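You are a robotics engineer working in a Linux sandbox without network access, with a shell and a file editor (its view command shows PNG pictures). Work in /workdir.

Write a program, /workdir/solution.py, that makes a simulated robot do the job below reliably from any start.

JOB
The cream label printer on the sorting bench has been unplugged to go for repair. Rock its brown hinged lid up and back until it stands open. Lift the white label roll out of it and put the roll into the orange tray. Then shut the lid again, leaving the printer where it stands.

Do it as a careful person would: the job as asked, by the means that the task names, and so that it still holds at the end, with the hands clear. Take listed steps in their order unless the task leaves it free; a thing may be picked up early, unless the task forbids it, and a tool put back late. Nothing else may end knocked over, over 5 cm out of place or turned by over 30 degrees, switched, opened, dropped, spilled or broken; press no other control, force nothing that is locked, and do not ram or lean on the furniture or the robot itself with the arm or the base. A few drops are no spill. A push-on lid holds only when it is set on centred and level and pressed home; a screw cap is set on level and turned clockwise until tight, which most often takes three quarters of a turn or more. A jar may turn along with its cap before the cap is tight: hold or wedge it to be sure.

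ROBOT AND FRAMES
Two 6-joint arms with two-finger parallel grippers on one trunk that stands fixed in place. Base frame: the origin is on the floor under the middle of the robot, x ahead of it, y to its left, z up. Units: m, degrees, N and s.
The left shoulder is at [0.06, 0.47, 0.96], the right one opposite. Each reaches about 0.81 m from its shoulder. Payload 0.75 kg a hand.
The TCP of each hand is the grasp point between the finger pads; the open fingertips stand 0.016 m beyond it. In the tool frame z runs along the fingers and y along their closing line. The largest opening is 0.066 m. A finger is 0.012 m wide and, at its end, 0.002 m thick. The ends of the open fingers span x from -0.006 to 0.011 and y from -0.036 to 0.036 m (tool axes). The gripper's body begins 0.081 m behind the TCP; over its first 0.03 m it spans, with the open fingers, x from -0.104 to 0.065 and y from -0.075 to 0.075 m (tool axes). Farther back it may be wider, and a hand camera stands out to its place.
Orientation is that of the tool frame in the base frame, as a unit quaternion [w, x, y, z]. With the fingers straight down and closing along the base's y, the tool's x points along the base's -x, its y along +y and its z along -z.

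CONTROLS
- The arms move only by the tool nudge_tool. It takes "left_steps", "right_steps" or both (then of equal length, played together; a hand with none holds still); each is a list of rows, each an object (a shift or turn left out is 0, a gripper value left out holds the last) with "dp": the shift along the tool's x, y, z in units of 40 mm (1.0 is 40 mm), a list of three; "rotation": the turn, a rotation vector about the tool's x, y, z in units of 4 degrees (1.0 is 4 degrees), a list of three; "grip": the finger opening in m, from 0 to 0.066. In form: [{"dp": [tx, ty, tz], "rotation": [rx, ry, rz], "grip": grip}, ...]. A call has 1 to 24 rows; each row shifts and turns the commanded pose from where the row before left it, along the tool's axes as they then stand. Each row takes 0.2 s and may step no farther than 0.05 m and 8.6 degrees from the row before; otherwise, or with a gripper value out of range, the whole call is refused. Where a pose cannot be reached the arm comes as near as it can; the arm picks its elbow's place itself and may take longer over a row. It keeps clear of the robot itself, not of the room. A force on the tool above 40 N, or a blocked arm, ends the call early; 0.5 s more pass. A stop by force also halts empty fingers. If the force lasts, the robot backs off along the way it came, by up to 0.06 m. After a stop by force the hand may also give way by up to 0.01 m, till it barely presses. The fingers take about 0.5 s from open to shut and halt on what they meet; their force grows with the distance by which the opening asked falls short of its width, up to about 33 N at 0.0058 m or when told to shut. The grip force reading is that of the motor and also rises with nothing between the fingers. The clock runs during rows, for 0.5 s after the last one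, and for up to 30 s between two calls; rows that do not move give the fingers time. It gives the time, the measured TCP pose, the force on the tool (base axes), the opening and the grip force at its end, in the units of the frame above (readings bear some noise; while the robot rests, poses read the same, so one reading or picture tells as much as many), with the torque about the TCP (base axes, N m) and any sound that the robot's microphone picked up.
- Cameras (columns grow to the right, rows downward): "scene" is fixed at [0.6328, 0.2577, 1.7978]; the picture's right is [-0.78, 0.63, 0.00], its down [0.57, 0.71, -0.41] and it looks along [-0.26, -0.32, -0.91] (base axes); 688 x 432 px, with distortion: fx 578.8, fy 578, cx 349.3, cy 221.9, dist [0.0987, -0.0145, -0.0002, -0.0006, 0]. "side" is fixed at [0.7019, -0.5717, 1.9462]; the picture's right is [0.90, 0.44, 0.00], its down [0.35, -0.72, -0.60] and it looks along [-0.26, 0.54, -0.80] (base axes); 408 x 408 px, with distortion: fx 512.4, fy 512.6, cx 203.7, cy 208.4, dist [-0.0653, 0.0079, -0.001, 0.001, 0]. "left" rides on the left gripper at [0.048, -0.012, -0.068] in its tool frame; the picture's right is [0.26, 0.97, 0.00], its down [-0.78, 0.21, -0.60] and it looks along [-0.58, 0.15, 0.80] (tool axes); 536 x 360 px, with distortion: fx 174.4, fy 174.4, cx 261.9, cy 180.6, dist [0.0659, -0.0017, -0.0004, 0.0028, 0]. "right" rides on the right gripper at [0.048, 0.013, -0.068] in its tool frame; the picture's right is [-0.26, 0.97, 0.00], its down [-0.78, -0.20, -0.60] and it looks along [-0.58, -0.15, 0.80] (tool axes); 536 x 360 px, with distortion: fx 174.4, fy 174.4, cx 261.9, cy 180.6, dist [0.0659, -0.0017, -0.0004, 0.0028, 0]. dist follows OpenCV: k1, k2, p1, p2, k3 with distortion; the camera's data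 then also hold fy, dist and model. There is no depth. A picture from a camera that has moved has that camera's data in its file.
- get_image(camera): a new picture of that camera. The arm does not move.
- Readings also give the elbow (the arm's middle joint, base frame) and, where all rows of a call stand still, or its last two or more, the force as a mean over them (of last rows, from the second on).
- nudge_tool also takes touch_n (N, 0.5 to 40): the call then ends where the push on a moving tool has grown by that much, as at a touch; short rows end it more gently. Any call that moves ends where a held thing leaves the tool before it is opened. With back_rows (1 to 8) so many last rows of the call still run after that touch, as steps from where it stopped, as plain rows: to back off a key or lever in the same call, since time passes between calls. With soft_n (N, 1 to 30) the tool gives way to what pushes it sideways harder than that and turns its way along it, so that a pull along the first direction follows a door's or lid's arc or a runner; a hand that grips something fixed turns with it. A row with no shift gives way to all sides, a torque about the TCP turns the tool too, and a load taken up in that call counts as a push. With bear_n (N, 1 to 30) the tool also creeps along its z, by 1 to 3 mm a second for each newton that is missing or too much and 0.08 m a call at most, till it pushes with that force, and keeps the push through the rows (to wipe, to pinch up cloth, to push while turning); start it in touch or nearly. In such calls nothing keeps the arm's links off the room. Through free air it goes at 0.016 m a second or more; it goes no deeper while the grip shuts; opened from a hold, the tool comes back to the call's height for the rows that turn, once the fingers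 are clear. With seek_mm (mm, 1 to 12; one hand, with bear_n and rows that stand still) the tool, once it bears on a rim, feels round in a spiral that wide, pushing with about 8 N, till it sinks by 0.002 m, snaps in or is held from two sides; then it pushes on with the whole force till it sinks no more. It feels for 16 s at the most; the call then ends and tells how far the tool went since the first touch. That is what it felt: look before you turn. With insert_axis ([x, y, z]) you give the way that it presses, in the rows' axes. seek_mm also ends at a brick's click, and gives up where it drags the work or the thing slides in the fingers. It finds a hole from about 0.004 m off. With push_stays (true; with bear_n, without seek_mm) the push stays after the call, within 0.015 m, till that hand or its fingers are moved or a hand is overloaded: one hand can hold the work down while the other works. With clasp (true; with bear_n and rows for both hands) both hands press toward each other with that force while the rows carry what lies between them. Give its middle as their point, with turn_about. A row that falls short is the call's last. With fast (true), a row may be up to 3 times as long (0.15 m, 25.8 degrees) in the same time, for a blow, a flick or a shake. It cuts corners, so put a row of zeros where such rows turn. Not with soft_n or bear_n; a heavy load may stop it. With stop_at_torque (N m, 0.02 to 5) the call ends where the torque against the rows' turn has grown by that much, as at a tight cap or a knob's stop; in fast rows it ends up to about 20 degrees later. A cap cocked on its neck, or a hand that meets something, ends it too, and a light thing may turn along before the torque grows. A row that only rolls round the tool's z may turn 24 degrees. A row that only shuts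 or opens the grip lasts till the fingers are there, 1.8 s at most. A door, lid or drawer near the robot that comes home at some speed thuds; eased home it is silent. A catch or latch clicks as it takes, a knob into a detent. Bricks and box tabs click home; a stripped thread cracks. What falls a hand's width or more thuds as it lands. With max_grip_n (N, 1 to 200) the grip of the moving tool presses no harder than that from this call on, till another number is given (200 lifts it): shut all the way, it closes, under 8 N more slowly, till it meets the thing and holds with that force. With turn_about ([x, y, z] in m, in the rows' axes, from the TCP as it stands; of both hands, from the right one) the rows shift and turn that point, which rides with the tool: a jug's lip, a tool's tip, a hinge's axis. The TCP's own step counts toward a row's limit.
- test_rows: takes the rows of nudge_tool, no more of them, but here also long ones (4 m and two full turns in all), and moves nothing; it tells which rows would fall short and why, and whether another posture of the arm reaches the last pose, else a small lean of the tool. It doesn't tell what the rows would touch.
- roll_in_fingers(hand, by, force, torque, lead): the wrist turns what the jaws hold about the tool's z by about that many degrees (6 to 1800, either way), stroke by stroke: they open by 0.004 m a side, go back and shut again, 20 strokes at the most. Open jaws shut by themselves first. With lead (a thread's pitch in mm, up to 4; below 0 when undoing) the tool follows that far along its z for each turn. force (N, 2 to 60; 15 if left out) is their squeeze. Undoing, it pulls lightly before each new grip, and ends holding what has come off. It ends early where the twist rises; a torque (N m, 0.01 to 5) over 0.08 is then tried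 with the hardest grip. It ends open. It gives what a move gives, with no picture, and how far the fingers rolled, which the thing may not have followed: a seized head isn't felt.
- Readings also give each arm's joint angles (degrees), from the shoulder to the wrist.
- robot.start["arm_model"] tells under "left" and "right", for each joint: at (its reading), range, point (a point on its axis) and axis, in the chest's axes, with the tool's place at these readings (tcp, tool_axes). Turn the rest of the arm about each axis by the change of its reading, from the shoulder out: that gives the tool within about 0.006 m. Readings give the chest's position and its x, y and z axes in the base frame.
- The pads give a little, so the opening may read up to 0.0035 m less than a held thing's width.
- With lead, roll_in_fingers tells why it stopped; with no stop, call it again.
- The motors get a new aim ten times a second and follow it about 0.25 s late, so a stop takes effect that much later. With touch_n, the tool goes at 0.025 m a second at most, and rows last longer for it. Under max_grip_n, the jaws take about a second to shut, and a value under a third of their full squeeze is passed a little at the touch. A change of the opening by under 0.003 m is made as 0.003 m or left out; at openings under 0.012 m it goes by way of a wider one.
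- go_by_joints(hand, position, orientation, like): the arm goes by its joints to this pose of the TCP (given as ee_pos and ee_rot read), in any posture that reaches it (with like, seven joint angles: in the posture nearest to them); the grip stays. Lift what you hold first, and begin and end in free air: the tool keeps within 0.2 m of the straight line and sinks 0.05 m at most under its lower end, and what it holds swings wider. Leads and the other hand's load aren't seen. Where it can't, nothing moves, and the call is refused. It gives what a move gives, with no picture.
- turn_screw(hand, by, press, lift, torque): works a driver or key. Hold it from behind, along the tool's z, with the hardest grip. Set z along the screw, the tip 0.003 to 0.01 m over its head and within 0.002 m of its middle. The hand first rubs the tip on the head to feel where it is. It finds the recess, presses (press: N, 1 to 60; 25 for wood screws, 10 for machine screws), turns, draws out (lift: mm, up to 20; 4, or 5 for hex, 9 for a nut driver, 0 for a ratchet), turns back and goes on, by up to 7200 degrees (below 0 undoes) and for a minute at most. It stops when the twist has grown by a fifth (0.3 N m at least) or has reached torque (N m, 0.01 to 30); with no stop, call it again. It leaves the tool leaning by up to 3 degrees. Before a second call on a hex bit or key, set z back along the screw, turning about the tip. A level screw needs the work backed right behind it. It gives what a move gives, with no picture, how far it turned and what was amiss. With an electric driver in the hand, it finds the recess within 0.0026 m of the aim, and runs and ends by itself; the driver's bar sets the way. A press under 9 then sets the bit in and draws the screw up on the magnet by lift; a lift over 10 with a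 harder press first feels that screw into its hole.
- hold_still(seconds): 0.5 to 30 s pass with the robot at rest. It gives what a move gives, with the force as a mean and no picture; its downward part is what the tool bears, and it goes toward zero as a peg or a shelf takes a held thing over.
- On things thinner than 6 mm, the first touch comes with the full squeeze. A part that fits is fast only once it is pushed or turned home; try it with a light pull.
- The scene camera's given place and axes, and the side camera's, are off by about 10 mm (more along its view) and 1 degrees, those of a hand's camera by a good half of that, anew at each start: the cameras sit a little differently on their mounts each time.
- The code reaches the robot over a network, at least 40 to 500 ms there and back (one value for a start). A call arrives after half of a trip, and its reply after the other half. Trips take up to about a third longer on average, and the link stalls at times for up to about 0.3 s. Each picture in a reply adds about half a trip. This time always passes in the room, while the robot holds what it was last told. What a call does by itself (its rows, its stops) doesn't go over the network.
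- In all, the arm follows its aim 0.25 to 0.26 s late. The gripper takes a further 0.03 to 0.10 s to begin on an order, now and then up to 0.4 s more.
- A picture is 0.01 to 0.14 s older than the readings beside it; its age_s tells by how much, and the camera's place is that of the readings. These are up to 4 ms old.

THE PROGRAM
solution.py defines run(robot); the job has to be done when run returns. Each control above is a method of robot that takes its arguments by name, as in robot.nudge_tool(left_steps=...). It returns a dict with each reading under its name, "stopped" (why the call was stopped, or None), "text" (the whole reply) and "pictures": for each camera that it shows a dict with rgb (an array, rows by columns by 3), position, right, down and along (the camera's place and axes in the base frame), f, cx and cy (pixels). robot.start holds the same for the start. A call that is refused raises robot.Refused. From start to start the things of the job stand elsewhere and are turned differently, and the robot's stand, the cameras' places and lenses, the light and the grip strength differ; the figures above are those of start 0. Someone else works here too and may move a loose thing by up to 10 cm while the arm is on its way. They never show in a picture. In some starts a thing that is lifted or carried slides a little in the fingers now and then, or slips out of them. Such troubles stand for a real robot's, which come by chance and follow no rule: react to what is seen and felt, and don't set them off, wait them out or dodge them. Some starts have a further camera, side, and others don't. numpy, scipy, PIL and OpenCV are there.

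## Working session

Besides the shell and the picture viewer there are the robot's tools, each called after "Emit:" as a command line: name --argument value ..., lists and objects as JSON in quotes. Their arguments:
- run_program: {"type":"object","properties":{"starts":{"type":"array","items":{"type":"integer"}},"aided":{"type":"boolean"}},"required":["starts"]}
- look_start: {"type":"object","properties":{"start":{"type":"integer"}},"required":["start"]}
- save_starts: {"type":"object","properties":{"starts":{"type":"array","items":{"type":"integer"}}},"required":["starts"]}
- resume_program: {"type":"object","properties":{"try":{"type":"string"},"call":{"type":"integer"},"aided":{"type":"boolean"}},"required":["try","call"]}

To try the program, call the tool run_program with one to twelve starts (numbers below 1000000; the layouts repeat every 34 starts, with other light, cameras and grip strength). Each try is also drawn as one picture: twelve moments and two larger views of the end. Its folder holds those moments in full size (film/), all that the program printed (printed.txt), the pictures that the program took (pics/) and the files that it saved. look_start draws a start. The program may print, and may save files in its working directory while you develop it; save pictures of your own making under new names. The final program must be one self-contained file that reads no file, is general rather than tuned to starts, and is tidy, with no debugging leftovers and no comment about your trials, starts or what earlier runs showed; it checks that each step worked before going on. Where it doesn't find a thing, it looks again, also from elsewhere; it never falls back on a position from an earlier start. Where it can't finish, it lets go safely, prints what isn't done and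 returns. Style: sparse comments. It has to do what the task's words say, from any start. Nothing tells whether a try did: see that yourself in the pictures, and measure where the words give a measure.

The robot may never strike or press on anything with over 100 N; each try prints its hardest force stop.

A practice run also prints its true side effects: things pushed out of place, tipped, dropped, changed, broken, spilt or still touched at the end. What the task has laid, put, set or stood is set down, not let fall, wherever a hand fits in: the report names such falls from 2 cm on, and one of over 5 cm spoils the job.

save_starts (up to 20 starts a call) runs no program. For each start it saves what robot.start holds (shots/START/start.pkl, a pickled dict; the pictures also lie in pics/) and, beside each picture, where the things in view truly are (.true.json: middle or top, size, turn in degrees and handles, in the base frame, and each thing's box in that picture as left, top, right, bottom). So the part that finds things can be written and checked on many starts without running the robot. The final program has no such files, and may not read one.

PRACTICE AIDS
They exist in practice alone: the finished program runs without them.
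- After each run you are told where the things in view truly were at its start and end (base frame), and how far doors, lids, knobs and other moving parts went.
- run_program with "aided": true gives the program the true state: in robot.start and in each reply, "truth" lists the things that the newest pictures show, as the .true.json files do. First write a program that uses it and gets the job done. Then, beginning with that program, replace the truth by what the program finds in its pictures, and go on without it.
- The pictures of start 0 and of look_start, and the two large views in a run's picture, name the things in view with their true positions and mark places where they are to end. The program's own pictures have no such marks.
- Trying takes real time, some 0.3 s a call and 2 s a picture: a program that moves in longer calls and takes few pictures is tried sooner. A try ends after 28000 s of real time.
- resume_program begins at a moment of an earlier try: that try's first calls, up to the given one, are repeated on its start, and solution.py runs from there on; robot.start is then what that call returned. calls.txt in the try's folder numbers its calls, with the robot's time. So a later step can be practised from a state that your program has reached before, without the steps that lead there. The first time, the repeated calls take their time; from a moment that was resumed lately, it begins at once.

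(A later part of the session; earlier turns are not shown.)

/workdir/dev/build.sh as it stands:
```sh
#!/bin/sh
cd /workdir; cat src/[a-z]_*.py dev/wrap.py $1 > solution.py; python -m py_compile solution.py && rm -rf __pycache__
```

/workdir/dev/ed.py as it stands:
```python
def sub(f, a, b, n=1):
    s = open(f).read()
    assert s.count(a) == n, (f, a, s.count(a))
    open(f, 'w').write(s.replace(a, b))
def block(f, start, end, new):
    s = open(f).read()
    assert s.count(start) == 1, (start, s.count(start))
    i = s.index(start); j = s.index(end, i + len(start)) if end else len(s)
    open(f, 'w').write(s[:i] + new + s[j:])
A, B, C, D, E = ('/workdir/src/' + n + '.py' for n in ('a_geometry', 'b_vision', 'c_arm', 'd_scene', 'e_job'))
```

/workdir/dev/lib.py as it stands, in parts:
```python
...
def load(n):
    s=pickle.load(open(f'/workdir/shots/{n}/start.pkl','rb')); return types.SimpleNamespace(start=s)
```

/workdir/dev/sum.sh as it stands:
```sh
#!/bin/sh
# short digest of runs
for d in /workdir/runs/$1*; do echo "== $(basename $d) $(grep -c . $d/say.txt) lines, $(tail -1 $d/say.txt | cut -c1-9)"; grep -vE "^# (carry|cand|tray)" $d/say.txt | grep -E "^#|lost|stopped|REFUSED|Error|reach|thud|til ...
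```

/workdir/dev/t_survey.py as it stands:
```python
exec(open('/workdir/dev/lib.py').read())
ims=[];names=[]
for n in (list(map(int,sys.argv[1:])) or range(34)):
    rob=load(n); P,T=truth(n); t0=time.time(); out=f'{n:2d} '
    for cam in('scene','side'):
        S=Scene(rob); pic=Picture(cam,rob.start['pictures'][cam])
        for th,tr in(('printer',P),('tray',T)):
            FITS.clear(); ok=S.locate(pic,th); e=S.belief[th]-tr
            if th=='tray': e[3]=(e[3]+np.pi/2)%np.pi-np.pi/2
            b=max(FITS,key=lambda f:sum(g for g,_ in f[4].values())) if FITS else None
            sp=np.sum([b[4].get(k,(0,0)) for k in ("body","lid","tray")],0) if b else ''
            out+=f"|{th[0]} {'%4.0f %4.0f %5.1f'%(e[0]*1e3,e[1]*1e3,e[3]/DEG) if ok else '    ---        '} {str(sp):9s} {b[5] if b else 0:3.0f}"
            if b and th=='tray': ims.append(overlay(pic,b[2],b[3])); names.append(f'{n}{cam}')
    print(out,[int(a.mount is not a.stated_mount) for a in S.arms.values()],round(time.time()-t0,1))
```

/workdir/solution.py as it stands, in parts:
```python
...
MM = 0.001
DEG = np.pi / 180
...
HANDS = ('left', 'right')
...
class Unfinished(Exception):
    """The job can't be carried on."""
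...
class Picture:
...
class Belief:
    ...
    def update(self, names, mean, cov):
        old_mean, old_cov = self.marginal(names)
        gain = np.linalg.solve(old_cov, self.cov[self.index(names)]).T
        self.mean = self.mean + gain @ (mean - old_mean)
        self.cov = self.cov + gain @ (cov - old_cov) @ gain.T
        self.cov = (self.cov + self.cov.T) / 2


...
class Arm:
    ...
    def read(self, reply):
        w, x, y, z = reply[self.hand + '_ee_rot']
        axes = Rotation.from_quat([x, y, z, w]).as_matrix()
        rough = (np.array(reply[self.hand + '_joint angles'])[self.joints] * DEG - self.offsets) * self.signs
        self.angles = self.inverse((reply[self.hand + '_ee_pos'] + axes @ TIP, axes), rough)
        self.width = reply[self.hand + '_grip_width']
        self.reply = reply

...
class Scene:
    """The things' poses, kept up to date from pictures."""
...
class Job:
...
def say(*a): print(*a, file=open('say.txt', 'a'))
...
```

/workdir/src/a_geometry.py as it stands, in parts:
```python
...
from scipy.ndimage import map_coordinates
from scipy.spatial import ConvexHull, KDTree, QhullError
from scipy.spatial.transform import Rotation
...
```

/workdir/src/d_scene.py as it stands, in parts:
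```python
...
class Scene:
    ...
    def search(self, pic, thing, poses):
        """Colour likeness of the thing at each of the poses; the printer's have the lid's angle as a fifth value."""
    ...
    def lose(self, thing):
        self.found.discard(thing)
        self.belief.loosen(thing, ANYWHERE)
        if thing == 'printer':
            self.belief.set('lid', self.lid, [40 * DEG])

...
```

```bash
cd /workdir && (python dev/t_survey.py $(seq 300 319) > /tmp/o1 & python dev/t_survey.py $(seq 320 339) > /tmp/o2; wait); cat /tmp/o1 /tmp/o2 | python -c "
import sys,re
worst=[]
for l in sys.stdin:
    parts=l.split('|')[1:]
    bad='---' in l or '[1, 1]' not in l
    for p in parts:
        m=re.match(r'[pt] +(-?\d+) +(-?\d+) +(-?[\d.]+) \[ *(\d+) +(\d+)\]',p)
        if m:
            x,y,a,g,t=map(float,m.groups()); worst.append(g/t)
            bad|=max(abs(x),abs(y))>25 or abs(a)>2.5 or g/t<0.68
    if bad: print(l.rstrip())
print(len(worst),sorted(worst)[:5])
"
cat > dev/inject3.py <<'EOF'

# ======== development: emulated troubles
import os
CASE = {}
_survey = Job.survey
def survey(self):
    total = int(np.asarray(self.robot.start['pictures']['scene']['rgb']).sum())
    CASE.update(PLAN.get(total, {}))
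    say('# CASE', CASE)
    if CASE.get('noside'): self.scene.cameras = ['scene']
    if not CASE.get('blind'): _survey(self)
    else: self.scene.first_pictures = {c: Picture(c, self.robot.start['pictures'][c]) for c in self.scene.cameras}
    if 'printer' in CASE: self.belief.mean[self.belief.slots['printer']] += np.array(CASE['printer']) * [MM, MM, 0, DEG]
Job.survey = survey
_sit = Job.stance_in_tray
def stance_in_tray(self, arm, least):
    if 'tray' in CASE: self.belief.mean[self.belief.slots['tray']] += np.array(CASE.pop('tray')) * [MM, MM, 0, DEG]
    if CASE.pop('giveup', 0): raise Unfinished('told to give up')
    return _sit(self, arm, least)
Job.stance_in_tray = stance_in_tray
_sees = Job.sees_tray
def sees_tray(self, arm):
    if CASE.get('hide', 0) > 0:
        CASE['hide'] -= 1; say('# hidden'); return False
    return _sees(self, arm)
Job.sees_tray = sees_tray
_look = Scene.look
def look(self, camera, thing):
    if CASE.get('blind', 0) > 1 and camera not in HANDS and thing not in self.found: return False
    return _look(self, camera, thing)
Scene.look = look
_shut = Job.shut_lid
def shut_lid(self):
    if 'late' in CASE: self.belief.mean[self.belief.slots['printer']] += np.array(CASE.pop('late')) * [MM, MM, 0, DEG]
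    if CASE.pop('lose', 0): self.scene.lose('printer')
    return _shut(self)
Job.shut_lid = shut_lid
EOF
cat > dev/plan.py <<'EOF'
import pickle, sys, numpy as np
plan = eval(sys.argv[1])
keyed = {int(np.asarray(pickle.load(open(f'/workdir/shots/{n}/start.pkl', 'rb'))['pictures']['scene']['rgb']).sum()): c for n, c in plan.items()}
open('/tmp/inj.py', 'w').write(open('/workdir/dev/inject3.py').read() + f'PLAN = {keyed!r}\n')
EOF
python dev/plan.py "{300: dict(noside=1), 301: dict(noside=1, printer=[50,-70,0,15], tray=[40,70,0,20]), 302: dict(noside=1, hide=2, late=[-40,60,0,-10]), 303: dict(noside=1, blind=2, lose=1), 304: dict(hide=4), 305: dict(giveup=1)}" && sh dev/build.sh /tmp/inj.py && tail -1 solution.py
```

```text
308 |p   -2   -1  -0.6 [249 250]   3|t    0   -1  -0.1 [126 128]   1|p   -6   -8  -0.1 [128 136]   0|t   -3  -22   0.7 [38 81]     1 [1, 1] 9.6
327 |p    3  -11  -0.8 [140 158]   1|t    6  -11  -0.5 [76 78]     0|p     ---         [32 36]     0|t    8   35   0.4 [28 28]     0 [1, 1] 6.6
159 [0.4691358024691358, 0.7195121951219512, 0.7283950617283951, 0.7592592592592593, 0.7627118644067796]
PLAN = {114950049: {'noside': 1}, 119314665: {'noside': 1, 'printer': [50, -70, 0, 15], 'tray': [40, 70, 0, 20]}, 93395993: {'noside': 1, 'hide': 2, 'late': [-40, 60, 0, -10]}, 97886529: {'noside': 1, 'blind': 2, 'lose': 1}, 112145295: {'hide': 4}, 89517569: {'giveup': 1}}
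```

Emit:
run_program --starts '[245,300,301,302,303,304,305]' --aided true

```text
start 245: the program ran to its end; ended at 160 s after 99 calls; force stops 0; side effects: none; picture: runs/024_start245/film.png
truly, at the start (base frame, m): printer lid middle [0.562, -0.03, 0.981], turned to -0.0 degrees (shut 0.0, open 95.0); lost property tray middle [0.538, 0.174, 0.875], turned 66.0 degrees; printer switch middle [0.483, 0.015, 0.954], turned to -0.0 degrees (shut 0.0, open 18.0); print button middle [0.484, -0.075, 0.954], slid to -0.0 (shut 0.0, open 0.004); label dial middle [0.462, 0.003, 0.901], turned to 0.0 degrees (shut 0.0, open 180.0); label printer middle [0.508, -0.03, 0.905], turned -90.0 degrees
truly, at the end (base frame, m): printer lid middle [0.562, -0.03, 0.981], turned to -0.0 degrees (shut 0.0, open 95.0); label roll middle [0.535, 0.176, 0.894], turned 75.0 degrees; lost property tray middle [0.538, 0.174, 0.875], turned 66.0 degrees
truly, parts that move: printer lid turns from 0 (shut) to 95 (open) degrees: -0 at the start, -0 to 95 on the way, -0 at the end; printer switch turns from 0 (shut) to 18 (open) degrees: -0 at the start, -0 to 0.3 on the way, 0 at the end; print button slides from 0 (shut) to 4 (open) mm: -0 at the start, -0 to -0 on the way, -0 at the end; label dial turns from 0 (shut) to 180 (open) degrees: 0 at the start, 0 to 0 on the way, 0 at the end; peg jaw turns from 0 (shut) to 14 (open) degrees: -0 at the start, -0 to -0 on the way, -0 at the end; peg jaw turns from 0 (shut) to 14 (open) degrees: -0 at the start, -0 to -0 on the way, -0 at the end; peg jaw turns from 0 (shut) to 14 (open) degrees: -0 at the start, -0 to -0 on the way, -0 at the end; peg jaw turns from 0 (shut) to 14 (open) degrees: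 -0 at the start, -0 to -0 on the way, -0 at the end

start 300: the program ran to its end; ended at 116 s after 75 calls; force stops 0; side effects: none; picture: runs/024_start300/film.png
truly, at the start (base frame, m): printer lid middle [0.562, -0.08, 0.981], turned to -0.0 degrees (shut 0.0, open 95.0); lost property tray middle [0.471, 0.152, 0.875], turned 137.0 degrees; print button middle [0.484, -0.125, 0.954], slid to -0.0 (shut 0.0, open 0.004); printer switch middle [0.483, -0.035, 0.954], turned to -0.0 degrees (shut 0.0, open 18.0); label dial middle [0.462, -0.047, 0.901], turned to 0.0 degrees (shut 0.0, open 180.0); label printer middle [0.508, -0.08, 0.905], turned -90.0 degrees
truly, at the end (base frame, m): printer lid middle [0.562, -0.08, 0.981], turned to -0.0 degrees (shut 0.0, open 95.0); label roll middle [0.471, 0.131, 0.894], turned -48.0 degrees; lost property tray middle [0.471, 0.152, 0.875], turned 137.0 degrees
truly, parts that move: printer lid turns from 0 (shut) to 95 (open) degrees: -0 at the start, -0 to 95 on the way, -0 at the end; print button slides from 0 (shut) to 4 (open) mm: -0 at the start, -0 to -0 on the way, -0 at the end; printer switch turns from 0 (shut) to 18 (open) degrees: -0 at the start, -0 to -0 on the way, -0 at the end; label dial turns from 0 (shut) to 180 (open) degrees: 0 at the start, 0 to 0 on the way, 0 at the end; peg jaw turns from 0 (shut) to 14 (open) degrees: -0 at the start, -0 to -0 on the way, -0 at the end; peg jaw turns from 0 (shut) to 14 (open) degrees: -0 at the start, -0 to -0 on the way, -0 at the end; peg jaw turns from 0 (shut) to 14 (open) degrees: -0 at the start, -0 to -0 on the way, -0 at the end; peg jaw turns from 0 (shut) to 14 (open) degrees: -0 at the start, -0 to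 -0 on the way, -0 at the end

start 301: the program ran to its end; ended at 148 s after 94 calls; force stops 0; side effects: none; picture: runs/024_start301/film.png
truly, at the start (base frame, m): printer lid middle [0.562, 0.02, 0.981], turned to -0.0 degrees (shut 0.0, open 95.0); lost property tray middle [0.549, 0.233, 0.875], turned 65.0 degrees; printer switch middle [0.483, 0.065, 0.954], turned to -0.0 degrees (shut 0.0, open 18.0); label dial middle [0.462, 0.053, 0.901], turned to 0.0 degrees (shut 0.0, open 180.0); print button middle [0.484, -0.025, 0.954], slid to -0.0 (shut 0.0, open 0.004); label printer middle [0.508, 0.02, 0.905], turned -90.0 degrees
truly, at the end (base frame, m): printer lid middle [0.562, 0.02, 0.981], turned to -0.0 degrees (shut 0.0, open 95.0); label roll middle [0.533, 0.221, 0.894], turned -101.0 degrees; lost property tray middle [0.549, 0.233, 0.875], turned 65.0 degrees
truly, parts that move: printer lid turns from 0 (shut) to 95 (open) degrees: -0 at the start, -0 to 95 on the way, -0 at the end; printer switch turns from 0 (shut) to 18 (open) degrees: -0 at the start, -0 to -0 on the way, -0 at the end; label dial turns from 0 (shut) to 180 (open) degrees: 0 at the start, 0 to 0 on the way, 0 at the end; print button slides from 0 (shut) to 4 (open) mm: -0 at the start, -0 to -0 on the way, -0 at the end; peg jaw turns from 0 (shut) to 14 (open) degrees: -0 at the start, -0 to -0 on the way, -0 at the end; peg jaw turns from 0 (shut) to 14 (open) degrees: -0 at the start, -0 to -0 on the way, -0 at the end; peg jaw turns from 0 (shut) to 14 (open) degrees: -0 at the start, -0 to -0 on the way, -0 at the end; peg jaw turns from 0 (shut) to 14 (open) degrees: -0 at the start, -0 to -0 on the way, -0 at the end

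start 302: the program ran to its end; ended at 148 s after 84 calls; force stops 0; side effects: none; picture: runs/024_start302/film.png
truly, at the start (base frame, m): printer lid middle [0.562, 0.02, 0.981], turned to -0.0 degrees (shut 0.0, open 95.0); lost property tray middle [0.469, 0.315, 0.875], turned -82.0 degrees; printer switch middle [0.483, 0.065, 0.954], turned to -0.0 degrees (shut 0.0, open 18.0); label dial middle [0.462, 0.053, 0.901], turned to 0.0 degrees (shut 0.0, open 180.0); print button middle [0.484, -0.025, 0.954], slid to -0.0 (shut 0.0, open 0.004); label printer middle [0.508, 0.02, 0.905], turned -90.0 degrees
truly, at the end (base frame, m): printer lid middle [0.562, 0.02, 0.981], turned to -0.0 degrees (shut 0.0, open 95.0); label roll middle [0.481, 0.314, 0.894], turned -82.0 degrees; lost property tray middle [0.469, 0.315, 0.875], turned -82.0 degrees
truly, parts that move: printer lid turns from 0 (shut) to 95 (open) degrees: -0 at the start, -0 to 95 on the way, -0 at the end; printer switch turns from 0 (shut) to 18 (open) degrees: -0 at the start, -0 to -0 on the way, -0 at the end; label dial turns from 0 (shut) to 180 (open) degrees: 0 at the start, 0 to 0 on the way, 0 at the end; print button slides from 0 (shut) to 4 (open) mm: -0 at the start, -0 to -0 on the way, -0 at the end; peg jaw turns from 0 (shut) to 14 (open) degrees: -0 at the start, -0 to -0 on the way, -0 at the end; tester button slides from 0 (shut) to 4 (open) mm: -0 at the start, -0 to -0 on the way, -0 at the end; peg jaw turns from 0 (shut) to 14 (open) degrees: -0 at the start, -0 to -0 on the way, -0 at the end; peg jaw turns from 0 (shut) to 14 (open) degrees: -0 at the start, -0 to -0 on the way, -0 at the end

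start 303: the program ran to its end; ended at 204 s after 89 calls; force stops 0; side effects: none; picture: runs/024_start303/film.png
truly, at the start (base frame, m): printer lid middle [0.562, -0.18, 0.981], turned to -0.0 degrees (shut 0.0, open 95.0); lost property tray middle [0.435, 0.109, 0.875], turned 136.0 degrees; print button middle [0.484, -0.225, 0.954], slid to -0.0 (shut 0.0, open 0.004); printer switch middle [0.483, -0.135, 0.954], turned to -0.0 degrees (shut 0.0, open 18.0); label dial middle [0.462, -0.147, 0.901], turned to 0.0 degrees (shut 0.0, open 180.0); label printer middle [0.508, -0.18, 0.905], turned -90.0 degrees
truly, at the end (base frame, m): printer lid middle [0.562, -0.18, 0.981], turned to -0.0 degrees (shut 0.0, open 95.0); label roll middle [0.445, 0.12, 0.893], turned -34.0 degrees; lost property tray middle [0.435, 0.109, 0.875], turned 136.0 degrees; print button middle [0.484, -0.225, 0.954], slid to -0.0 (shut 0.0, open 0.004)
truly, parts that move: printer lid turns from 0 (shut) to 95 (open) degrees: -0 at the start, -0 to 94.8 on the way, -0 at the end; print button slides from 0 (shut) to 4 (open) mm: -0 at the start, -0 to -0 on the way, -0 at the end; printer switch turns from 0 (shut) to 18 (open) degrees: -0 at the start, -0 to -0 on the way, -0 at the end; label dial turns from 0 (shut) to 180 (open) degrees: 0 at the start, 0 to 0 on the way, 0 at the end; tester button slides from 0 (shut) to 4 (open) mm: -0 at the start, -0 to -0 on the way, -0 at the end; battery tester spring contact slides from 0 (shut) to 4 (open) mm: -0 at the start, -0 to -0 on the way, -0 at the end; kitchen scale tare button slides from 0 (shut) to 2 (open) mm: -0 at the start, -0 to -0 on the way, -0 at the end; peg jaw turns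 from 0 (shut) to 14 (open) degrees: -0 at the start, -0 to -0 on the way, -0 at the end

start 304: the program ran to its end; ended at 181 s after 111 calls; force stops 0; side effects: none; picture: runs/024_start304/film.png
truly, at the start (base frame, m): printer lid middle [0.562, -0.03, 0.981], turned to -0.0 degrees (shut 0.0, open 95.0); lost property tray middle [0.463, 0.176, 0.875], turned 23.0 degrees; print button middle [0.484, -0.075, 0.954], slid to -0.0 (shut 0.0, open 0.004); printer switch middle [0.483, 0.015, 0.954], turned to -0.0 degrees (shut 0.0, open 18.0); label dial middle [0.462, 0.003, 0.901], turned to 0.0 degrees (shut 0.0, open 180.0); label printer middle [0.508, -0.03, 0.905], turned -90.0 degrees
truly, at the end (base frame, m): printer lid middle [0.562, -0.03, 0.981], turned to -0.0 degrees (shut 0.0, open 95.0); label roll middle [0.441, 0.161, 0.894], turned -48.0 degrees; lost property tray middle [0.463, 0.176, 0.875], turned 23.0 degrees
truly, parts that move: printer lid turns from 0 (shut) to 95 (open) degrees: -0 at the start, -0 to 94.9 on the way, -0 at the end; print button slides from 0 (shut) to 4 (open) mm: -0 at the start, -0 to -0 on the way, -0 at the end; printer switch turns from 0 (shut) to 18 (open) degrees: -0 at the start, -0 to -0 on the way, -0 at the end; label dial turns from 0 (shut) to 180 (open) degrees: 0 at the start, 0 to 0 on the way, 0 at the end; peg jaw turns from 0 (shut) to 14 (open) degrees: -0 at the start, -0 to -0 on the way, -0 at the end; peg jaw turns from 0 (shut) to 14 (open) degrees: -0 at the start, -0 to -0 on the way, -0 at the end; peg jaw turns from 0 (shut) to 14 (open) degrees: -0 at the start, -0 to -0 on the way, -0 at the end; peg jaw turns from 0 (shut) to 14 (open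) degrees: -0 at the start, -0 to -0 on the way, -0 at the end

start 305: the program ran to its end; ended at 79 s after 48 calls; force stops 0; side effects: none; picture: runs/024_start305/film.png
truly, at the start (base frame, m): printer lid middle [0.562, 0.02, 0.981], turned to -0.0 degrees (shut 0.0, open 95.0); lost property tray middle [0.438, 0.24, 0.875], turned -143.0 degrees; printer switch middle [0.483, 0.065, 0.954], turned to -0.0 degrees (shut 0.0, open 18.0); label dial middle [0.462, 0.053, 0.901], turned to 0.0 degrees (shut 0.0, open 180.0); print button middle [0.484, -0.025, 0.954], slid to -0.0 (shut 0.0, open 0.004); label printer middle [0.508, 0.02, 0.905], turned -90.0 degrees
truly, at the end (base frame, m): printer lid middle [0.649, 0.02, 1.007], turned to 95.0 degrees (shut 0.0, open 95.0); label roll middle [0.376, -0.099, 0.89], turned -180.0 degrees; lost property tray middle [0.438, 0.24, 0.875], turned -143.0 degrees
truly, parts that move: printer lid turns from 0 (shut) to 95 (open) degrees: -0 at the start, -0 to 95 on the way, 95 at the end; printer switch turns from 0 (shut) to 18 (open) degrees: -0 at the start, -0 to -0 on the way, -0 at the end; label dial turns from 0 (shut) to 180 (open) degrees: 0 at the start, 0 to 0 on the way, 0 at the end; print button slides from 0 (shut) to 4 (open) mm: -0 at the start, -0 to -0 on the way, -0 at the end; peg jaw turns from 0 (shut) to 14 (open) degrees: -0 at the start, -0 to -0 on the way, -0 at the end; tester button slides from 0 (shut) to 4 (open) mm: -0 at the start, -0 to -0 on the way, -0 at the end; peg jaw turns from 0 (shut) to 14 (open) degrees: -0 at the start, -0 to -0 on the way, -0 at the end; peg jaw turns from 0 (shut) to 14 (open) degrees: -0 at the start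, -0 to -0 on the way, -0 at the end
Not done: put the roll into the tray; shut the lid (told to give up)
```

```bash
cd /workdir && sh dev/sum.sh 024 170 14; grep -c CLOSEUP runs/024*/say.txt; sed -n 28,100p runs/024_start245/say.txt | cut -c1-175
```

```text
== 024_start245 113 lines, cpu 32.10
# CASE {}
# bench [363.5 97.2 888.4] [90. 0. 50.]
# pick left 114 [0. 0. 7.] [-90.2 0. 50. ] gap 25.0
== 024_start300 82 lines, cpu 21.98
# CASE {'noside': 1}
== 024_start301 108 lines, cpu 32.46
# CASE {'noside': 1, 'printer': [50, -70, 0, 15], 'tray': [40, 70, 0, 20]}
 loca 3 right printer WIDE [547.9 11.5 950.1 -0. ] lid -0.0 b80/81 l71/76 t35/35 s3 [ -87.7 -141.6 113.6] T:-0.0 [545. 20. 951.] tray [549. 233.]
 lost 21 left tray [577.6 306.2 860. 84.8] t11/90 s0 [-18.8 -0.2 88.8] T:95.0 [545. 20. 951.] tray [549. 233.] roll [573. 290. 935.]
 lost 22 scene tray [577.6 306.2 860. 84.8] t9/63 s0 T:95.0 [545. 20. 951.] tray [549. 233.] roll [573. 290. 935.]
 lost 23 left tray [577.6 306.2 860. 84.8] t5/67 s2 [-115.1 -6. 106.2] T:95.0 [545. 20. 951.] tray [549. 233.] roll [572. 194. 954.]
 lost 24 scene tray [577.6 306.2 860. 84.8] t8/71 s0 T:95.0 [545. 20. 951.] tray [549. 233.] roll [572. 194. 954.]
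# setback Setback('the tray has moved')
== 024_start302 97 lines, cpu 25.03
# CASE {'noside': 1, 'hide': 2, 'late': [-40, 60, 0, -10]}
# hidden
# hidden
 lost 20 left tray [472.4 300.1 860.1 -82.8] t9/13 s0 [212.4 37.9 141.8] T:95.0 [546. 20. 951.] tray [469. 315.] roll [539. 107. 989.]
 loca 25 left printer WIDE [542.7 3.9 950.1 -0.7] lid 95.2 b72/93 l59/60 t17/19 s2 [-178.9 128. 113.9] T:95.0 [546. 20. 951.] tray [469. 315.] roll [481. 314. 894.]
== 024_start303 94 lines, cpu 54.92
# CASE {'noside': 1, 'blind': 2, 'lose': 1}
== 024_start304 135 lines, cpu 29.10
# CASE {'hide': 4}
# hidden
# hidden
# hidden
# hidden
# bench [ 378.1 -130.4 889.4] [90. 0. 40.]
# setback Setback('lost sight of the tray')
# pick right 101 [0. 0. 7.] [89.7 -0. 50. ] gap 33.3
== 024_start305 57 lines, cpu 17.62
# CASE {'giveup': 1}
# bench [374.7 -97.4 889.7] [-90. 0. 40.]
runs/024_start245/say.txt:2
runs/024_start300/say.txt:0
runs/024_start301/say.txt:1
runs/024_start302/say.txt:0
runs/024_start303/say.txt:0
runs/024_start304/say.txt:1
runs/024_start305/say.txt:0
  loca 13 right printer  [536.7 -18.8 949.4   0.9] lid 96.4  b51/87 l76/83 t50/51 s6 [ 15.5 -16.5 140.5]  T:95.0 [545. -30. 951.] tray [538. 174.] roll [570. -30. 950.]
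24 nudge r 3 t43.9 [ 537.9  -47.5 1101.2] F [12.5 13.5  0.5] w65.7 g0  
25 go_by r 0 t47.5 [ 386.4  -63.2 1086.7] F [ 7.7 11.6  0.2] w65.7 g0  
  loca 14 right printer  [536.4 -18.7 949.2   0.8] lid 96.4 [24.3 -0.4 -0.8  0.2] b98/105 l56/58 t22/23 r24/26 s2 [-147.2  -37.5  118.2]  T:95.0 [545. -30. 951.] tray [538. 17
28 nudge r 15 t52.2 [ 482.2  -21.6 1030.3] F [-11.  -20.6  -4.3] w65.7 g0  
  loca 16 right printer  [536.4 -18.9 949.2   0.9] lid 95.7 [25.7 -0.  -1.3 -0. ] b165/177 l97/97 t18/18 r64/64 s1 [-46.2   0.9  63.5]  T:95.0 [545. -30. 951.] tray [538. 174.
30 nudge r 3 t54.2 [ 508.6  -21.9 1011. ] F [-13.5 -19.7  -3.2] w65.7 g0  
  loca 17 right printer  [536.3 -19.1 949.3   1. ] lid 95.3 [25.8  0.  -1.3 -0. ] b202/203 l93/98 t19/20 r73/76 s1 [-20.    0.2  44.3]  T:95.0 [545. -30. 951.] tray [538. 174.
32 nudge r 2 t56.0 [524.3 -22.3 997.4] F [-14.1 -19.1  -2.2] w65.7 g0  
  loca 18 right printer  [536.1 -19.3 949.3   1. ] lid 95.3 [25.9  0.  -1.2  0. ] b99/102 l99/100 t18/20 r69/86 s0 [-3.8 -0.  30.2]  T:95.0 [545. -30. 951.] tray [538. 174.] r
34 nudge r 5 t58.4 [551.9 -20.7 976.8] F [-16.7 -20.6  -1.6] w65.7 g0  
  loca 19 right printer  [535.5 -19.8 949.4   1. ] lid 95.3 [26.1  0.1 -1.3  0.1] l86/102 t18/18 r101/106 s1 [23.3  1.9  9.9]  T:95.0 [545. -30. 951.] tray [538. 174.] roll [5
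36 nudge r 3 t60.6 [552.5 -20.3 977. ] F [-12.2 -13.8   1.1] w59.2 g33  
  loca 20 scene tray WIDE [524.6 183.8 860.   66.7]   t100/100 s0   T:95.0 [545. -30. 951.] tray [538. 174.] roll [570. -28. 950.]
  loca 21 side tray WIDE [531.7 185.4 860.   65.7]   t63/81 s0   T:95.0 [545. -30. 951.] tray [538. 174.] roll [570. -28. 950.]
# bench [363.5  97.2 888.4] [90.  0. 50.]
# carry [103.4 103.4 103.4 103.4 108.8 106.3 103.3 111.2 111.2 111.1 102.5  89.3  65.3  41.3  38.4  38.4] 23.989760475434583 5.454290633534908 0.021013119347739306
39 nudge r 6 t64.3 [ 553.5  -21.3 1023.7] F [-11.1 -17.   -9. ] w59.2 g33  
40 nudge r 24 t69.7 [416.5  54.3 997.1] F [2.6 3.8 5. ] w59.2 g33  
41 nudge r 11 t72.5 [368.1  83.4 947.5] F [-13.6 -20.2  -3.4] w59.2 g32  
42 nudge r 6 t74.4 [367.8  83.9 920.2] F [1.8 1.3 5.2] w59.2 g33  
43 nudge r 4 t75.8 [369.   84.1 913.4] F [-1.3 -2.   5.8] w59.2 g33  
44 nudge r 1 t76.8 [369.1  84.4 913.3] F [1.7 2.2 6.3] w59.2 g34  
45 nudge r 3 t78.6 [369.4  84.2 913.3] F [-4.9 -6.8 -1.9] w66.0 g0  
46 nudge r 9 t81.1 [371.3  82.9 953.8] F [-1.5 -1.2 -9.4] w66.0 g0  
47 go_by r 0 t82.1 [ 371.2   32.8 1000.7] F [12.5 16.8  0.8] w66.0 g0  
# cand 22 [364.3  93.4 890.2] [-89.9  -0. ] 81 81 shared 0 [ 13.   -4.2 -18.2] merit 0.94
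# cand 22 [364.3  93.4 890.2] [89.3 -0. ] 81 81 shared 0 [ 13.   -4.2 -18.3] merit 0.94
  loca 22 right roll  [364.8  92.8 890.3 -90.2   0. ]   r81/81 s1 [47.4  1.4 97.9]  T:95.0 [545. -30. 951.] tray [538. 174.] roll [376.  81. 890.]
# pick left 114 [0. 0. 7.] [-90.2   0.   50. ] gap 25.0
49 go_by r 0 t85.1 [ 299.7 -479.1 1191.1] F [10.5  0.5  9.3] w66.0 g0  
50 go_by l 0 t87.0 [ 366.   182.6 1004.1] F [ 1.5 -0.4  6.9] w66.0 g0  
51 nudge l 4 t88.4 [365.9 159.7 976. ] F [2.5 0.3 6.2] w66.0 g0  
  loca 23 left roll  [371.   86.1 889.1 -92.8   0. ]   r58/64 s3 [-71.3 -12.5  69.2]  T:95.0 [545. -30. 951.] tray [538. 174.] roll [376.  81. 890.]
53 nudge l 4 t90.2 [376.8 127.2 953.3] F [-10.2   8.4   0.6] w66.0 g0  
  loca 24 left roll  [371.2  85.4 889.  -92.4   0. ]   r84/113 s0 [-40.1  -0.3  47.4]  T:95.0 [545. -30. 951.] tray [538. 174.] roll [376.  81. 890.]
55 nudge l 2 t91.5 [375.8 112.4 939.4] F [-10.4   8.7   1.4] w66.0 g0  
  loca 25 left roll  [371.3  85.  889.1 -92.6   0. ]   r92/129 s0 [-26.1  -0.7  33.2]  T:95.0 [545. -30. 951.] tray [538. 174.] roll [376.  81. 890.]
57 nudge l 6 t93.7 [374.9  89.8 913.2] F [-9.6  9.4  1.8] w66.0 g0  
  loca 26 left roll  [371.4  84.2 889.1 -92.4   0. ]   r118/124 s0 [-3.9 -0.7  6.7]  T:95.0 [545. -30. 951.] tray [538. 174.] roll [376.  81. 890.]
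59 nudge l 3 t95.4 [376.6  88.  913.3] F [-2.1  2.4  2.7] w59.2 g33  
  loca 27 scene tray WIDE [526.5 181.4 860.   66.4]   t88/88 s0   T:95.0 [545. -30. 951.] tray [538. 174.] roll [377.  80. 890.]
  loca 28 side tray WIDE [532.9 182.6 860.   65.6]   t65/81 s0   T:95.0 [545. -30. 951.] tray [538. 174.] roll [377.  80. 890.]
# tray [532.9 182.6 894. ] [-16.3   0.   50. ]
# carry [44. 44. 44. 44. 44. 44. 44. 44. 44. 44. 44. 44. 44.] 52.756807913269014 6.86703895532904 0.15987318735635586
62 nudge l 6 t100.2 [373.   87.5 955. ] F [ -0.7  -0.5 -11. ] w59.2 g33  
63 nudge l 24 t105.6 [514.5 173.3 955.7] F [-12.7   9.4  -1.9] w59.2 g33  
64 nudge l 1 t106.5 [520.8 177.2 954.8] F [-12.9   9.9  -1.8] w59.2 g33  
  loca 29 left tray  [533.8 182.2 860.   65.1]   t112/124 s0 [-0.2  6.5 78.2]  T:95.0 [545. -30. 951.] tray [538. 174.] roll [532. 178. 930.]
66 nudge l 7 t108.8 [523.2 173.7 926.2] F [ 1.2 -1.4  4.9] w59.2 g34  
67 nudge l 4 t110.2 [523.5 174.5 917.4] F [-0.8 -1.   6.5] w59.2 g33  
68 nudge l 1 t111.0 [523.5 174.5 917.3] F [-7.1  3.7  4.1] w59.2 g33  
69 nudge l 3 t113.2 [524.  174.8 917.6] F [ 0.6 -0.7  1.9] w66.0 g0  
70 nudge l 9 t115.7 [524.1 174.3 961.7] F [-0.4 -0.4 -9.5] w66.0 g0  
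71 go_by l 0 t116.7 [ 478.3  187.6 1014.1] F [12.7 -9.3 -0.9] w66.0 g0  
# cand 30 [533.  182.5 894.4] [-16.2   0. ] 71 95 shared 0 [ 16.   -2.8 -12.9] merit 0.71
# cand 30 [535.5 182.9 894.7] [-14.   0.] 71 84 shared 0 [ 16.3  -3.  -12.8] merit 0.80
  loca 30 left roll  [533.8 182.6 895.  -15.6   0.1]   r71/95 s0 [-50.2  -0.8 101.5]  T:95.0 [545. -30. 951.] tray [538. 174.] roll [535. 176. 894.]
  loca 31 left tray  [533.9 182.  859.7  65.5]   t85/117 s0 [ -8.1  50.1 136.7]  T:95.0 [545. -30. 951.] tray [538. 174.] roll [535. 176. 894.]
74 go_by l 0 t119.9 [ 307.3  463.9 1192.6] F [ 2.2 -1.4 -8.4] w66.0 g0  
75 go_by r 0 t121.9 [ 387.8  -65.6 1084.7] F [ -8.4 -13.5  -4.8] w66.0 g0  
  loca 32 right printer  [537.7 -22.9 949.4   0.7] lid 95.3  b96/119 l71/71 t21/23 s0 [-146.2  -39.2  116.7]  T:95.0 [545. -30. 951.] tray [538. 174.] roll [535. 176. 894.]
77 nudge r 3 t124.2 [ 388.   -63.2 1085.8] F [ -6.2 -12.7  -4.7] w0.0 g24  
78 go_by r 0 t127.4 [ 631.7 -191.6 1153.5] F [-21.   -4.   -3.9] w0.0 g22  
79 go_by r 0 t128.6 [ 686.3 -160.9 1024.8] F [-27.3  -7.6  -0.1] w0.0 g23  
  loca 33 right printer  [537.7 -22.9 949.2   0.7] lid 95.2  l57/63 s0 [ 149.5 -124.2   79.6]  T:95.0 [545. -30. 951.] tray [538. 174.] roll [535. 176. 894.]
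81 nudge r 5 t130.7 [ 684.8 -121.3 1021.9] F [ 1.3 -1.4 -6. ] w0.0 g23  
  loca 34 right printer  [537.7 -22.8 949.2   0.7] lid 95.2  l103/113 s0 [149.5 -84.8  76.5]  T:95.0 [545. -30. 951.] tray [538. 174.] roll [535. 176. 894.]
83 nudge r 4 t132.9 [ 683.8  -82.9 1031. ] F [-4.1 -3.   2.4] w0.0 g22  
  loca 35 right printer  [537.7 -22.9 949.3   0.6] lid 95.2  l127/146 s0 [149.9 -45.7  84. ]  T:95.0 [545. -30. 951.] tray [538. 174.] roll [535. 176. 894.]
85 nudge r 15 t137.1 [ 624.5  -85.  1048.4] F [30.9 11.4  0.8] w0.0 g22  
  loca 36 right printer  [537.7 -23.  949.3   0.7] lid 66.8  l144/167 t39/54 s2 [ 87.8 -46.5  96.2]  T:66.2 [545. -30. 951.] tray [538. 174.] roll [535. 176. 894.]
87 nudge r 13 t141.4 [ 578.4  -84.4 1051.9] F [24.  10.   0.3] w0.0 g22  
```

```bash
cd /workdir && cat dev/tc.sh; cat > /tmp/e6.py <<'EOF'
exec(open('/workdir/dev/ed.py').read())
block(A, "BODY_BOUNDS = ", "WELL_RIM = ", """# Boxes to keep clear of; those round the button and the switch have room to spare.
BODY_BOUNDS = [([-75, 75], [-75, 75], [-91, 0]), ([-92, -75], [20, 46], [-63, -37]),
               ([-150, -75], [-45, 45], [-91, -80]), ([-72, -50], [-62, -28], [0, 18]), ([-72, -50], [34, 56], [0, 18])]
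""")
EOF
python /tmp/e6.py; time sh dev/tc.sh 2>&1 | cut -c1-200 | tail -50
```

```text
python /workdir/dev/t_carry.py $* 2>&1 | sed 's/  */ /g' | paste -sd' ' | sed 's/ \([0-9]* \(left\|right\) \)/\n\1/g' | sed 's/carry \[\([0-9]*\)[^]]*\]/\1/' | cut -c1-150
0 right [30.2 10.2] [54.2 0. 25. ] slack 22 gap 13 t 0.1  106 lee 13 jump 7 slack 20
1 right [0. 0.] [40.7 0. 25. ] slack 55 gap 19 t 0.4  106 lee 23 jump 2 slack 50
2 right BENCH [425. 90. 890.] [90. 0. 40.] 0.8968827724456787  105 lee 21 jump 8 slack 21
3 right [27.7 7.7] [38.5 0. 25. ] slack 55 gap 14 t 0.3  106 lee 23 jump 2 slack 50
4 right [15. 0.] [46.6 0. 40. ] slack 58 gap 20 t 0.7  106 lee 28 jump 2 slack 50
5 left [-17.2 0. ] [23.1 0. 40. ] slack 264 gap 20 t 2.6  106 lee 24 jump 5 slack 23
6 left [-17.3 0. ] [-27.5 0. 60. ] slack 200 gap 24 t 2.6  106 lee 24 jump 5 slack 23
7 right BENCH [375. 90. 890.] [90. 0. 40.] 0.9648721218109131  105 lee 25 jump 7 slack 24
8 right [-27.6 7.6] [39.9 0. 25. ] slack 30 gap 14 t 0.1  106 lee 16 jump 3 slack 25
9 left [-18.3 -0. ] [43. 0. 40.] slack 238 gap 20 t 2.4  106 lee 24 jump 4 slack 23
10 right [-18.4 -0. ] [74.5 0. 32. ] slack 48 gap 18 t 0.5  106 lee 23 jump 8 slack 42
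11 left [-19.7 -0. ] [ 8.9 0. 40. ] slack 285 gap 20 t 2.4  106 lee 24 jump 5 slack 23
12 right BENCH [395. 40. 890.] [75. 0. 50.] 0.8831892013549805  105 lee 36 jump 5 slack 61
13 right [-16.5 -0. ] [44.6 0. 25. ] slack 22 gap 14 t 0.2  106 lee 14 jump 3 slack 21
14 right [15.1 -0. ] [45.4 0. 40. ] slack 59 gap 20 t 0.7  106 lee 28 jump 2 slack 52
15 right [-27.8 -7.8] [41.7 0. 25. ] slack 58 gap 13 t 0.3  106 lee 24 jump 3 slack 24
16 right [19.4 0. ] [34.5 0. 32. ] slack 65 gap 18 t 0.5  106 lee 27 jump 3 slack 59
17 left [0. 0.] [-9.5 0. 25. ] slack 367 gap 19 t 2.4  106 lee 24 jump 7 slack 23
18 left [-17.3 -0. ] [-5.3 0. 60. ] slack 235 gap 21 t 2.4  106 lee 24 jump 5 slack 23
19 right [-34.8 0. ] [47.1 0. 25. ] slack 30 gap 15 t 0.1  106 lee 16 jump 3 slack 26
20 left [0. 0.] [13.9 0. 32. ] slack 273 gap 23 t 2.4  106 lee 24 jump 6 slack 23
21 right [-17.2 -0. ] [37.8 0. 40. ] slack 82 gap 20 t 0.8  106 lee 33 jump 3 slack 61
22 left [-17.5 0. ] [ 4.3 0. 32. ] slack 290 gap 23 t 2.5  106 lee 24 jump 6 slack 23
23 left [-18. 0.] [-7.8 0. 60. ] slack 246 gap 23 t 2.5  106 lee 24 jump 5 slack 23
24 right [-15.3 0. ] [72.7 0. 40. ] slack 62 gap 20 t 0.7  106 lee 29 jump 6 slack 54
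25 left [-18.2 -0. ] [ 7.5 0. 40. ] slack 223 gap 20 t 2.4  106 lee 24 jump 5 slack 23
26 left [0. 0.] [ 6.5 0. 32. ] slack 258 gap 23 t 2.5  106 lee 24 jump 6 slack 23
27 left [-17.1 -0. ] [ 6.5 0. 32. ] slack 210 gap 21 t 2.2  106 lee 24 jump 5 slack 23
28 right [-18.6 -0. ] [41.6 0. 25. ] slack 53 gap 18 t 0.4  106 lee 22 jump 2 slack 48
29 left [-16.8 0. ] [-10.8 0. 50. ] slack 174 gap 23 t 2.1  106 lee 24 jump 5 slack 23
30 left [0. 0.] [ 9.3 0. 32. ] slack 307 gap 23 t 2.3  106 lee 24 jump 6 slack 23
31 right [-19. -0.] [42.1 0. 40. ] slack 71 gap 21 t 0.8  106 lee 31 jump 3 slack 63
32 right [-15.8 -0. ] [43.1 0. 25. ] slack 44 gap 14 t 0.2  106 lee 20 jump 3 slack 24
33 left [-18. 0.] [28.7 0. 40. ] slack 208 gap 20 t 2.3  106 lee 24 jump 4 slack 23
real	0m48.917s
user	0m48.690s
sys	0m0.238s
```

```bash
cd /workdir && cat dev/t_pick.py | head -30; python dev/t_pick.py 26,0 2>&1 | cut -c1-160 > /tmp/new.txt; cp src/a_geometry.py /tmp/a_new.py; cp src_v3/a_geometry.py /tmp/a_old.py; sed -i 's/from scipy.spatial import ConvexHull, KDTree$/from scipy.spatial import ConvexHull, KDTree, QhullError/' /tmp/a_old.py; cp /tmp/a_old.py src/a_geometry.py; python dev/t_pick.py 26,0 2>&1 | cut -c1-160 > /tmp/old.txt; cp /tmp/a_new.py src/a_geometry.py; wc -l /tmp/old.txt; diff /tmp/old.txt /tmp/new.txt | head -60
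```

```text
exec(open('/workdir/dev/lib.py').read())
def debug(kind, *a):
    if kind == 'pick': print('   ', *a, end=' ')
class Stop(Exception): pass
for n in map(int, sys.argv[1].split(',')):
    J = Job(load(n)); S = J.scene; p, t = truth(n)
    S.belief.set('printer', p, [1e-3] * 4); S.belief.set('tray', t, [1e-3] * 4); S.belief.set('lid', 95 * DEG, [0.01]); S.found = {'printer', 'tray'}
    def stop(*a): raise Stop
    J.park = stop
    print(n, p[:2] * 1e3)
    for name, r in dict(left49=[20, 0, 11, 7, 49], right49=[20, 0, 11, 180, 49], left25=[22, 0, 8, 0, 25], front45=[22, 0, 12, 90, 45], rear45=[22, 0, 12, -90, 45], end=[22, 0, -1, 0, 90], alongx=[22, 0, -1, 90, 0], diag=[22, 0, 20, 45, 10], seated=[22, 0, -1, 0, 0]).items():
        S.belief.set('roll', np.r_[p[:3] + np.array(r[:3]) * MM, np.array(r[3:]) * DEG], ROLL_DOUBT)
        t0 = time.time(); print('  %8s' % name, end='')
        try: J.pick_up()
        except Stop: pass
        except Setback as e: print('   ', e, end=' ')
        print('%.1fs' % (time.time() - t0))
20 /tmp/old.txt
2,7c2,7
<     left49    left 24 [ 4.8 -0.   1.5] [-75.4  -6.5  20. ] gap 6.2 1.4s
<    right49    left 21 [ 9.8 -0.  -6.9] [-74.6  13.   40. ] gap 2.6 1.0s
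<     left25    right 9 [ 6.9 -0.  12.8] [ 0. 25. 40.] gap 2.3 0.8s
<    front45    left 36 [ 2.5 -0.   2.4] [-0.  0. 30.] gap 6.1 1.5s
<     rear45    left 23 [ 9.7 -0.  -7.8] [-7.1 -7.1 40. ] gap 6.4 0.8s
<        end    left 28 [13.7 -0.   4.5] [-20.   0.  40.] gap 8.7 0.8s
---
>     left49    left 22 [3.5 0.  2.2] [-67.6 -13.   30. ] gap 3.1 1.4s
>    right49    left 19 [ 9.8 -0.  -6.9] [-74.6  13.   40. ] gap 2.6 1.1s
>     left25    right 9 [ 6.9 -0.  12.8] [ 0. 25. 40.] gap 2.3 0.9s
>    front45    left 23 [ 2.5 -0.   2.4] [-0.  0. 30.] gap 4.0 1.6s
>     rear45    left 17 [ 9.7 -0.  -7.8] [-7.1 -7.1 40. ] gap 2.7 0.8s
>        end    left 18 [13.7 -0.   4.5] [-60.   0.  40.] gap 8.7 0.8s
9c9
<       diag    right 33 [ 7.5 -0.  13.3] [45. 10. 40.] gap 24.4 0.6s
---
>       diag    right 28 [ 7.5 -0.  13.3] [45. 10. 40.] gap 24.4 0.6s
12,13c12,13
<     left49    right 35 [ 9.6 -0.  -5.2] [ 81.6 -13.   50. ] gap 2.3 1.1s
<    right49    right 19 [6.9 0.  9.2] [66.5 19.1 30. ] gap 4.8 1.6s
---
>     left49    right 33 [ 9.6 -0.  -5.2] [ 81.6 -13.   50. ] gap 2.3 1.1s
>    right49    right 17 [6.9 0.  9.2] [66.5 19.1 30. ] gap 4.8 1.6s
15,17c15,17
<    front45    right 70 [-0.8 -0.   2.7] [-0.  0. 50.] gap 10.4 1.8s
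<     rear45    right 36 [ 9.7 -0.  -7.8] [-0.  0. 40.] gap 10.6 0.8s
<        end    right 34 [11.5 -0.   6.7] [20.  0. 50.] gap 8.4 0.9s
---
>    front45    right 62 [-0.8 -0.   2.7] [-0.  0. 50.] gap 10.4 1.8s
>     rear45    right 31 [ 9.7 -0.  -6.2] [-0.  0. 50.] gap 10.4 0.8s
>        end    right 26 [11.5 -0.   6.7] [20.  0. 50.] gap 8.4 0.9s
19c19
<       diag    right 26 [0. 0. 7.] [45. 10. 50.] gap 16.2 0.6s
---
>       diag    right 17 [0. 0. 7.] [45. 10. 50.] gap 16.2 0.7s
```

```bash
cd /workdir && grep -c unsettled runs/01[3-9]*/say.txt runs/02*/say.txt | grep -v ":0"; python - <<'EOF'
import glob,re,numpy as np
rows=[]
for f in sorted(glob.glob('runs/01[3-9]*/say.txt')+glob.glob('runs/02*/say.txt')):
    for l in open(f):
        m=re.search(r'loca \d+ (left|right) printer .*lid (-?[\d.]+) .* s\d+ \[([^\]]*)\]',l)
        if m and abs(float(m.group(2)))<1:
            v=np.array(m.group(3).split(),float)
            if -52<v[0]<-25 and v[2]<28 and abs(v[1])<30: rows.append(v); break
a=np.array(rows); print(len(a),a.min(0),a.max(0),a.mean(0).round(1))
EOF
grep -h "setback" runs/01[3-9]*/say.txt runs/02*/say.txt | sort | uniq -c
```

```text
53 [-38.6  -2.2   9.4] [-35.7   2.6  14.1] [-37.3   0.1  11.5]
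      1 # setback Setback('lost sight of the tray')
      1 # setback Setback('the tray has moved')
      4 # setback got no clear view of the printer
     16 # setback lost sight of the roll
      2 # setback the arm was stopped while it carried the roll
      9 # setback the fingers did not get the roll
      1 # setback the printer has moved
     29 # setback the roll is not in the fingers
      5 # setback the roll lies where no hand can take it
     12 # setback there is no room for the roll on the bench
```

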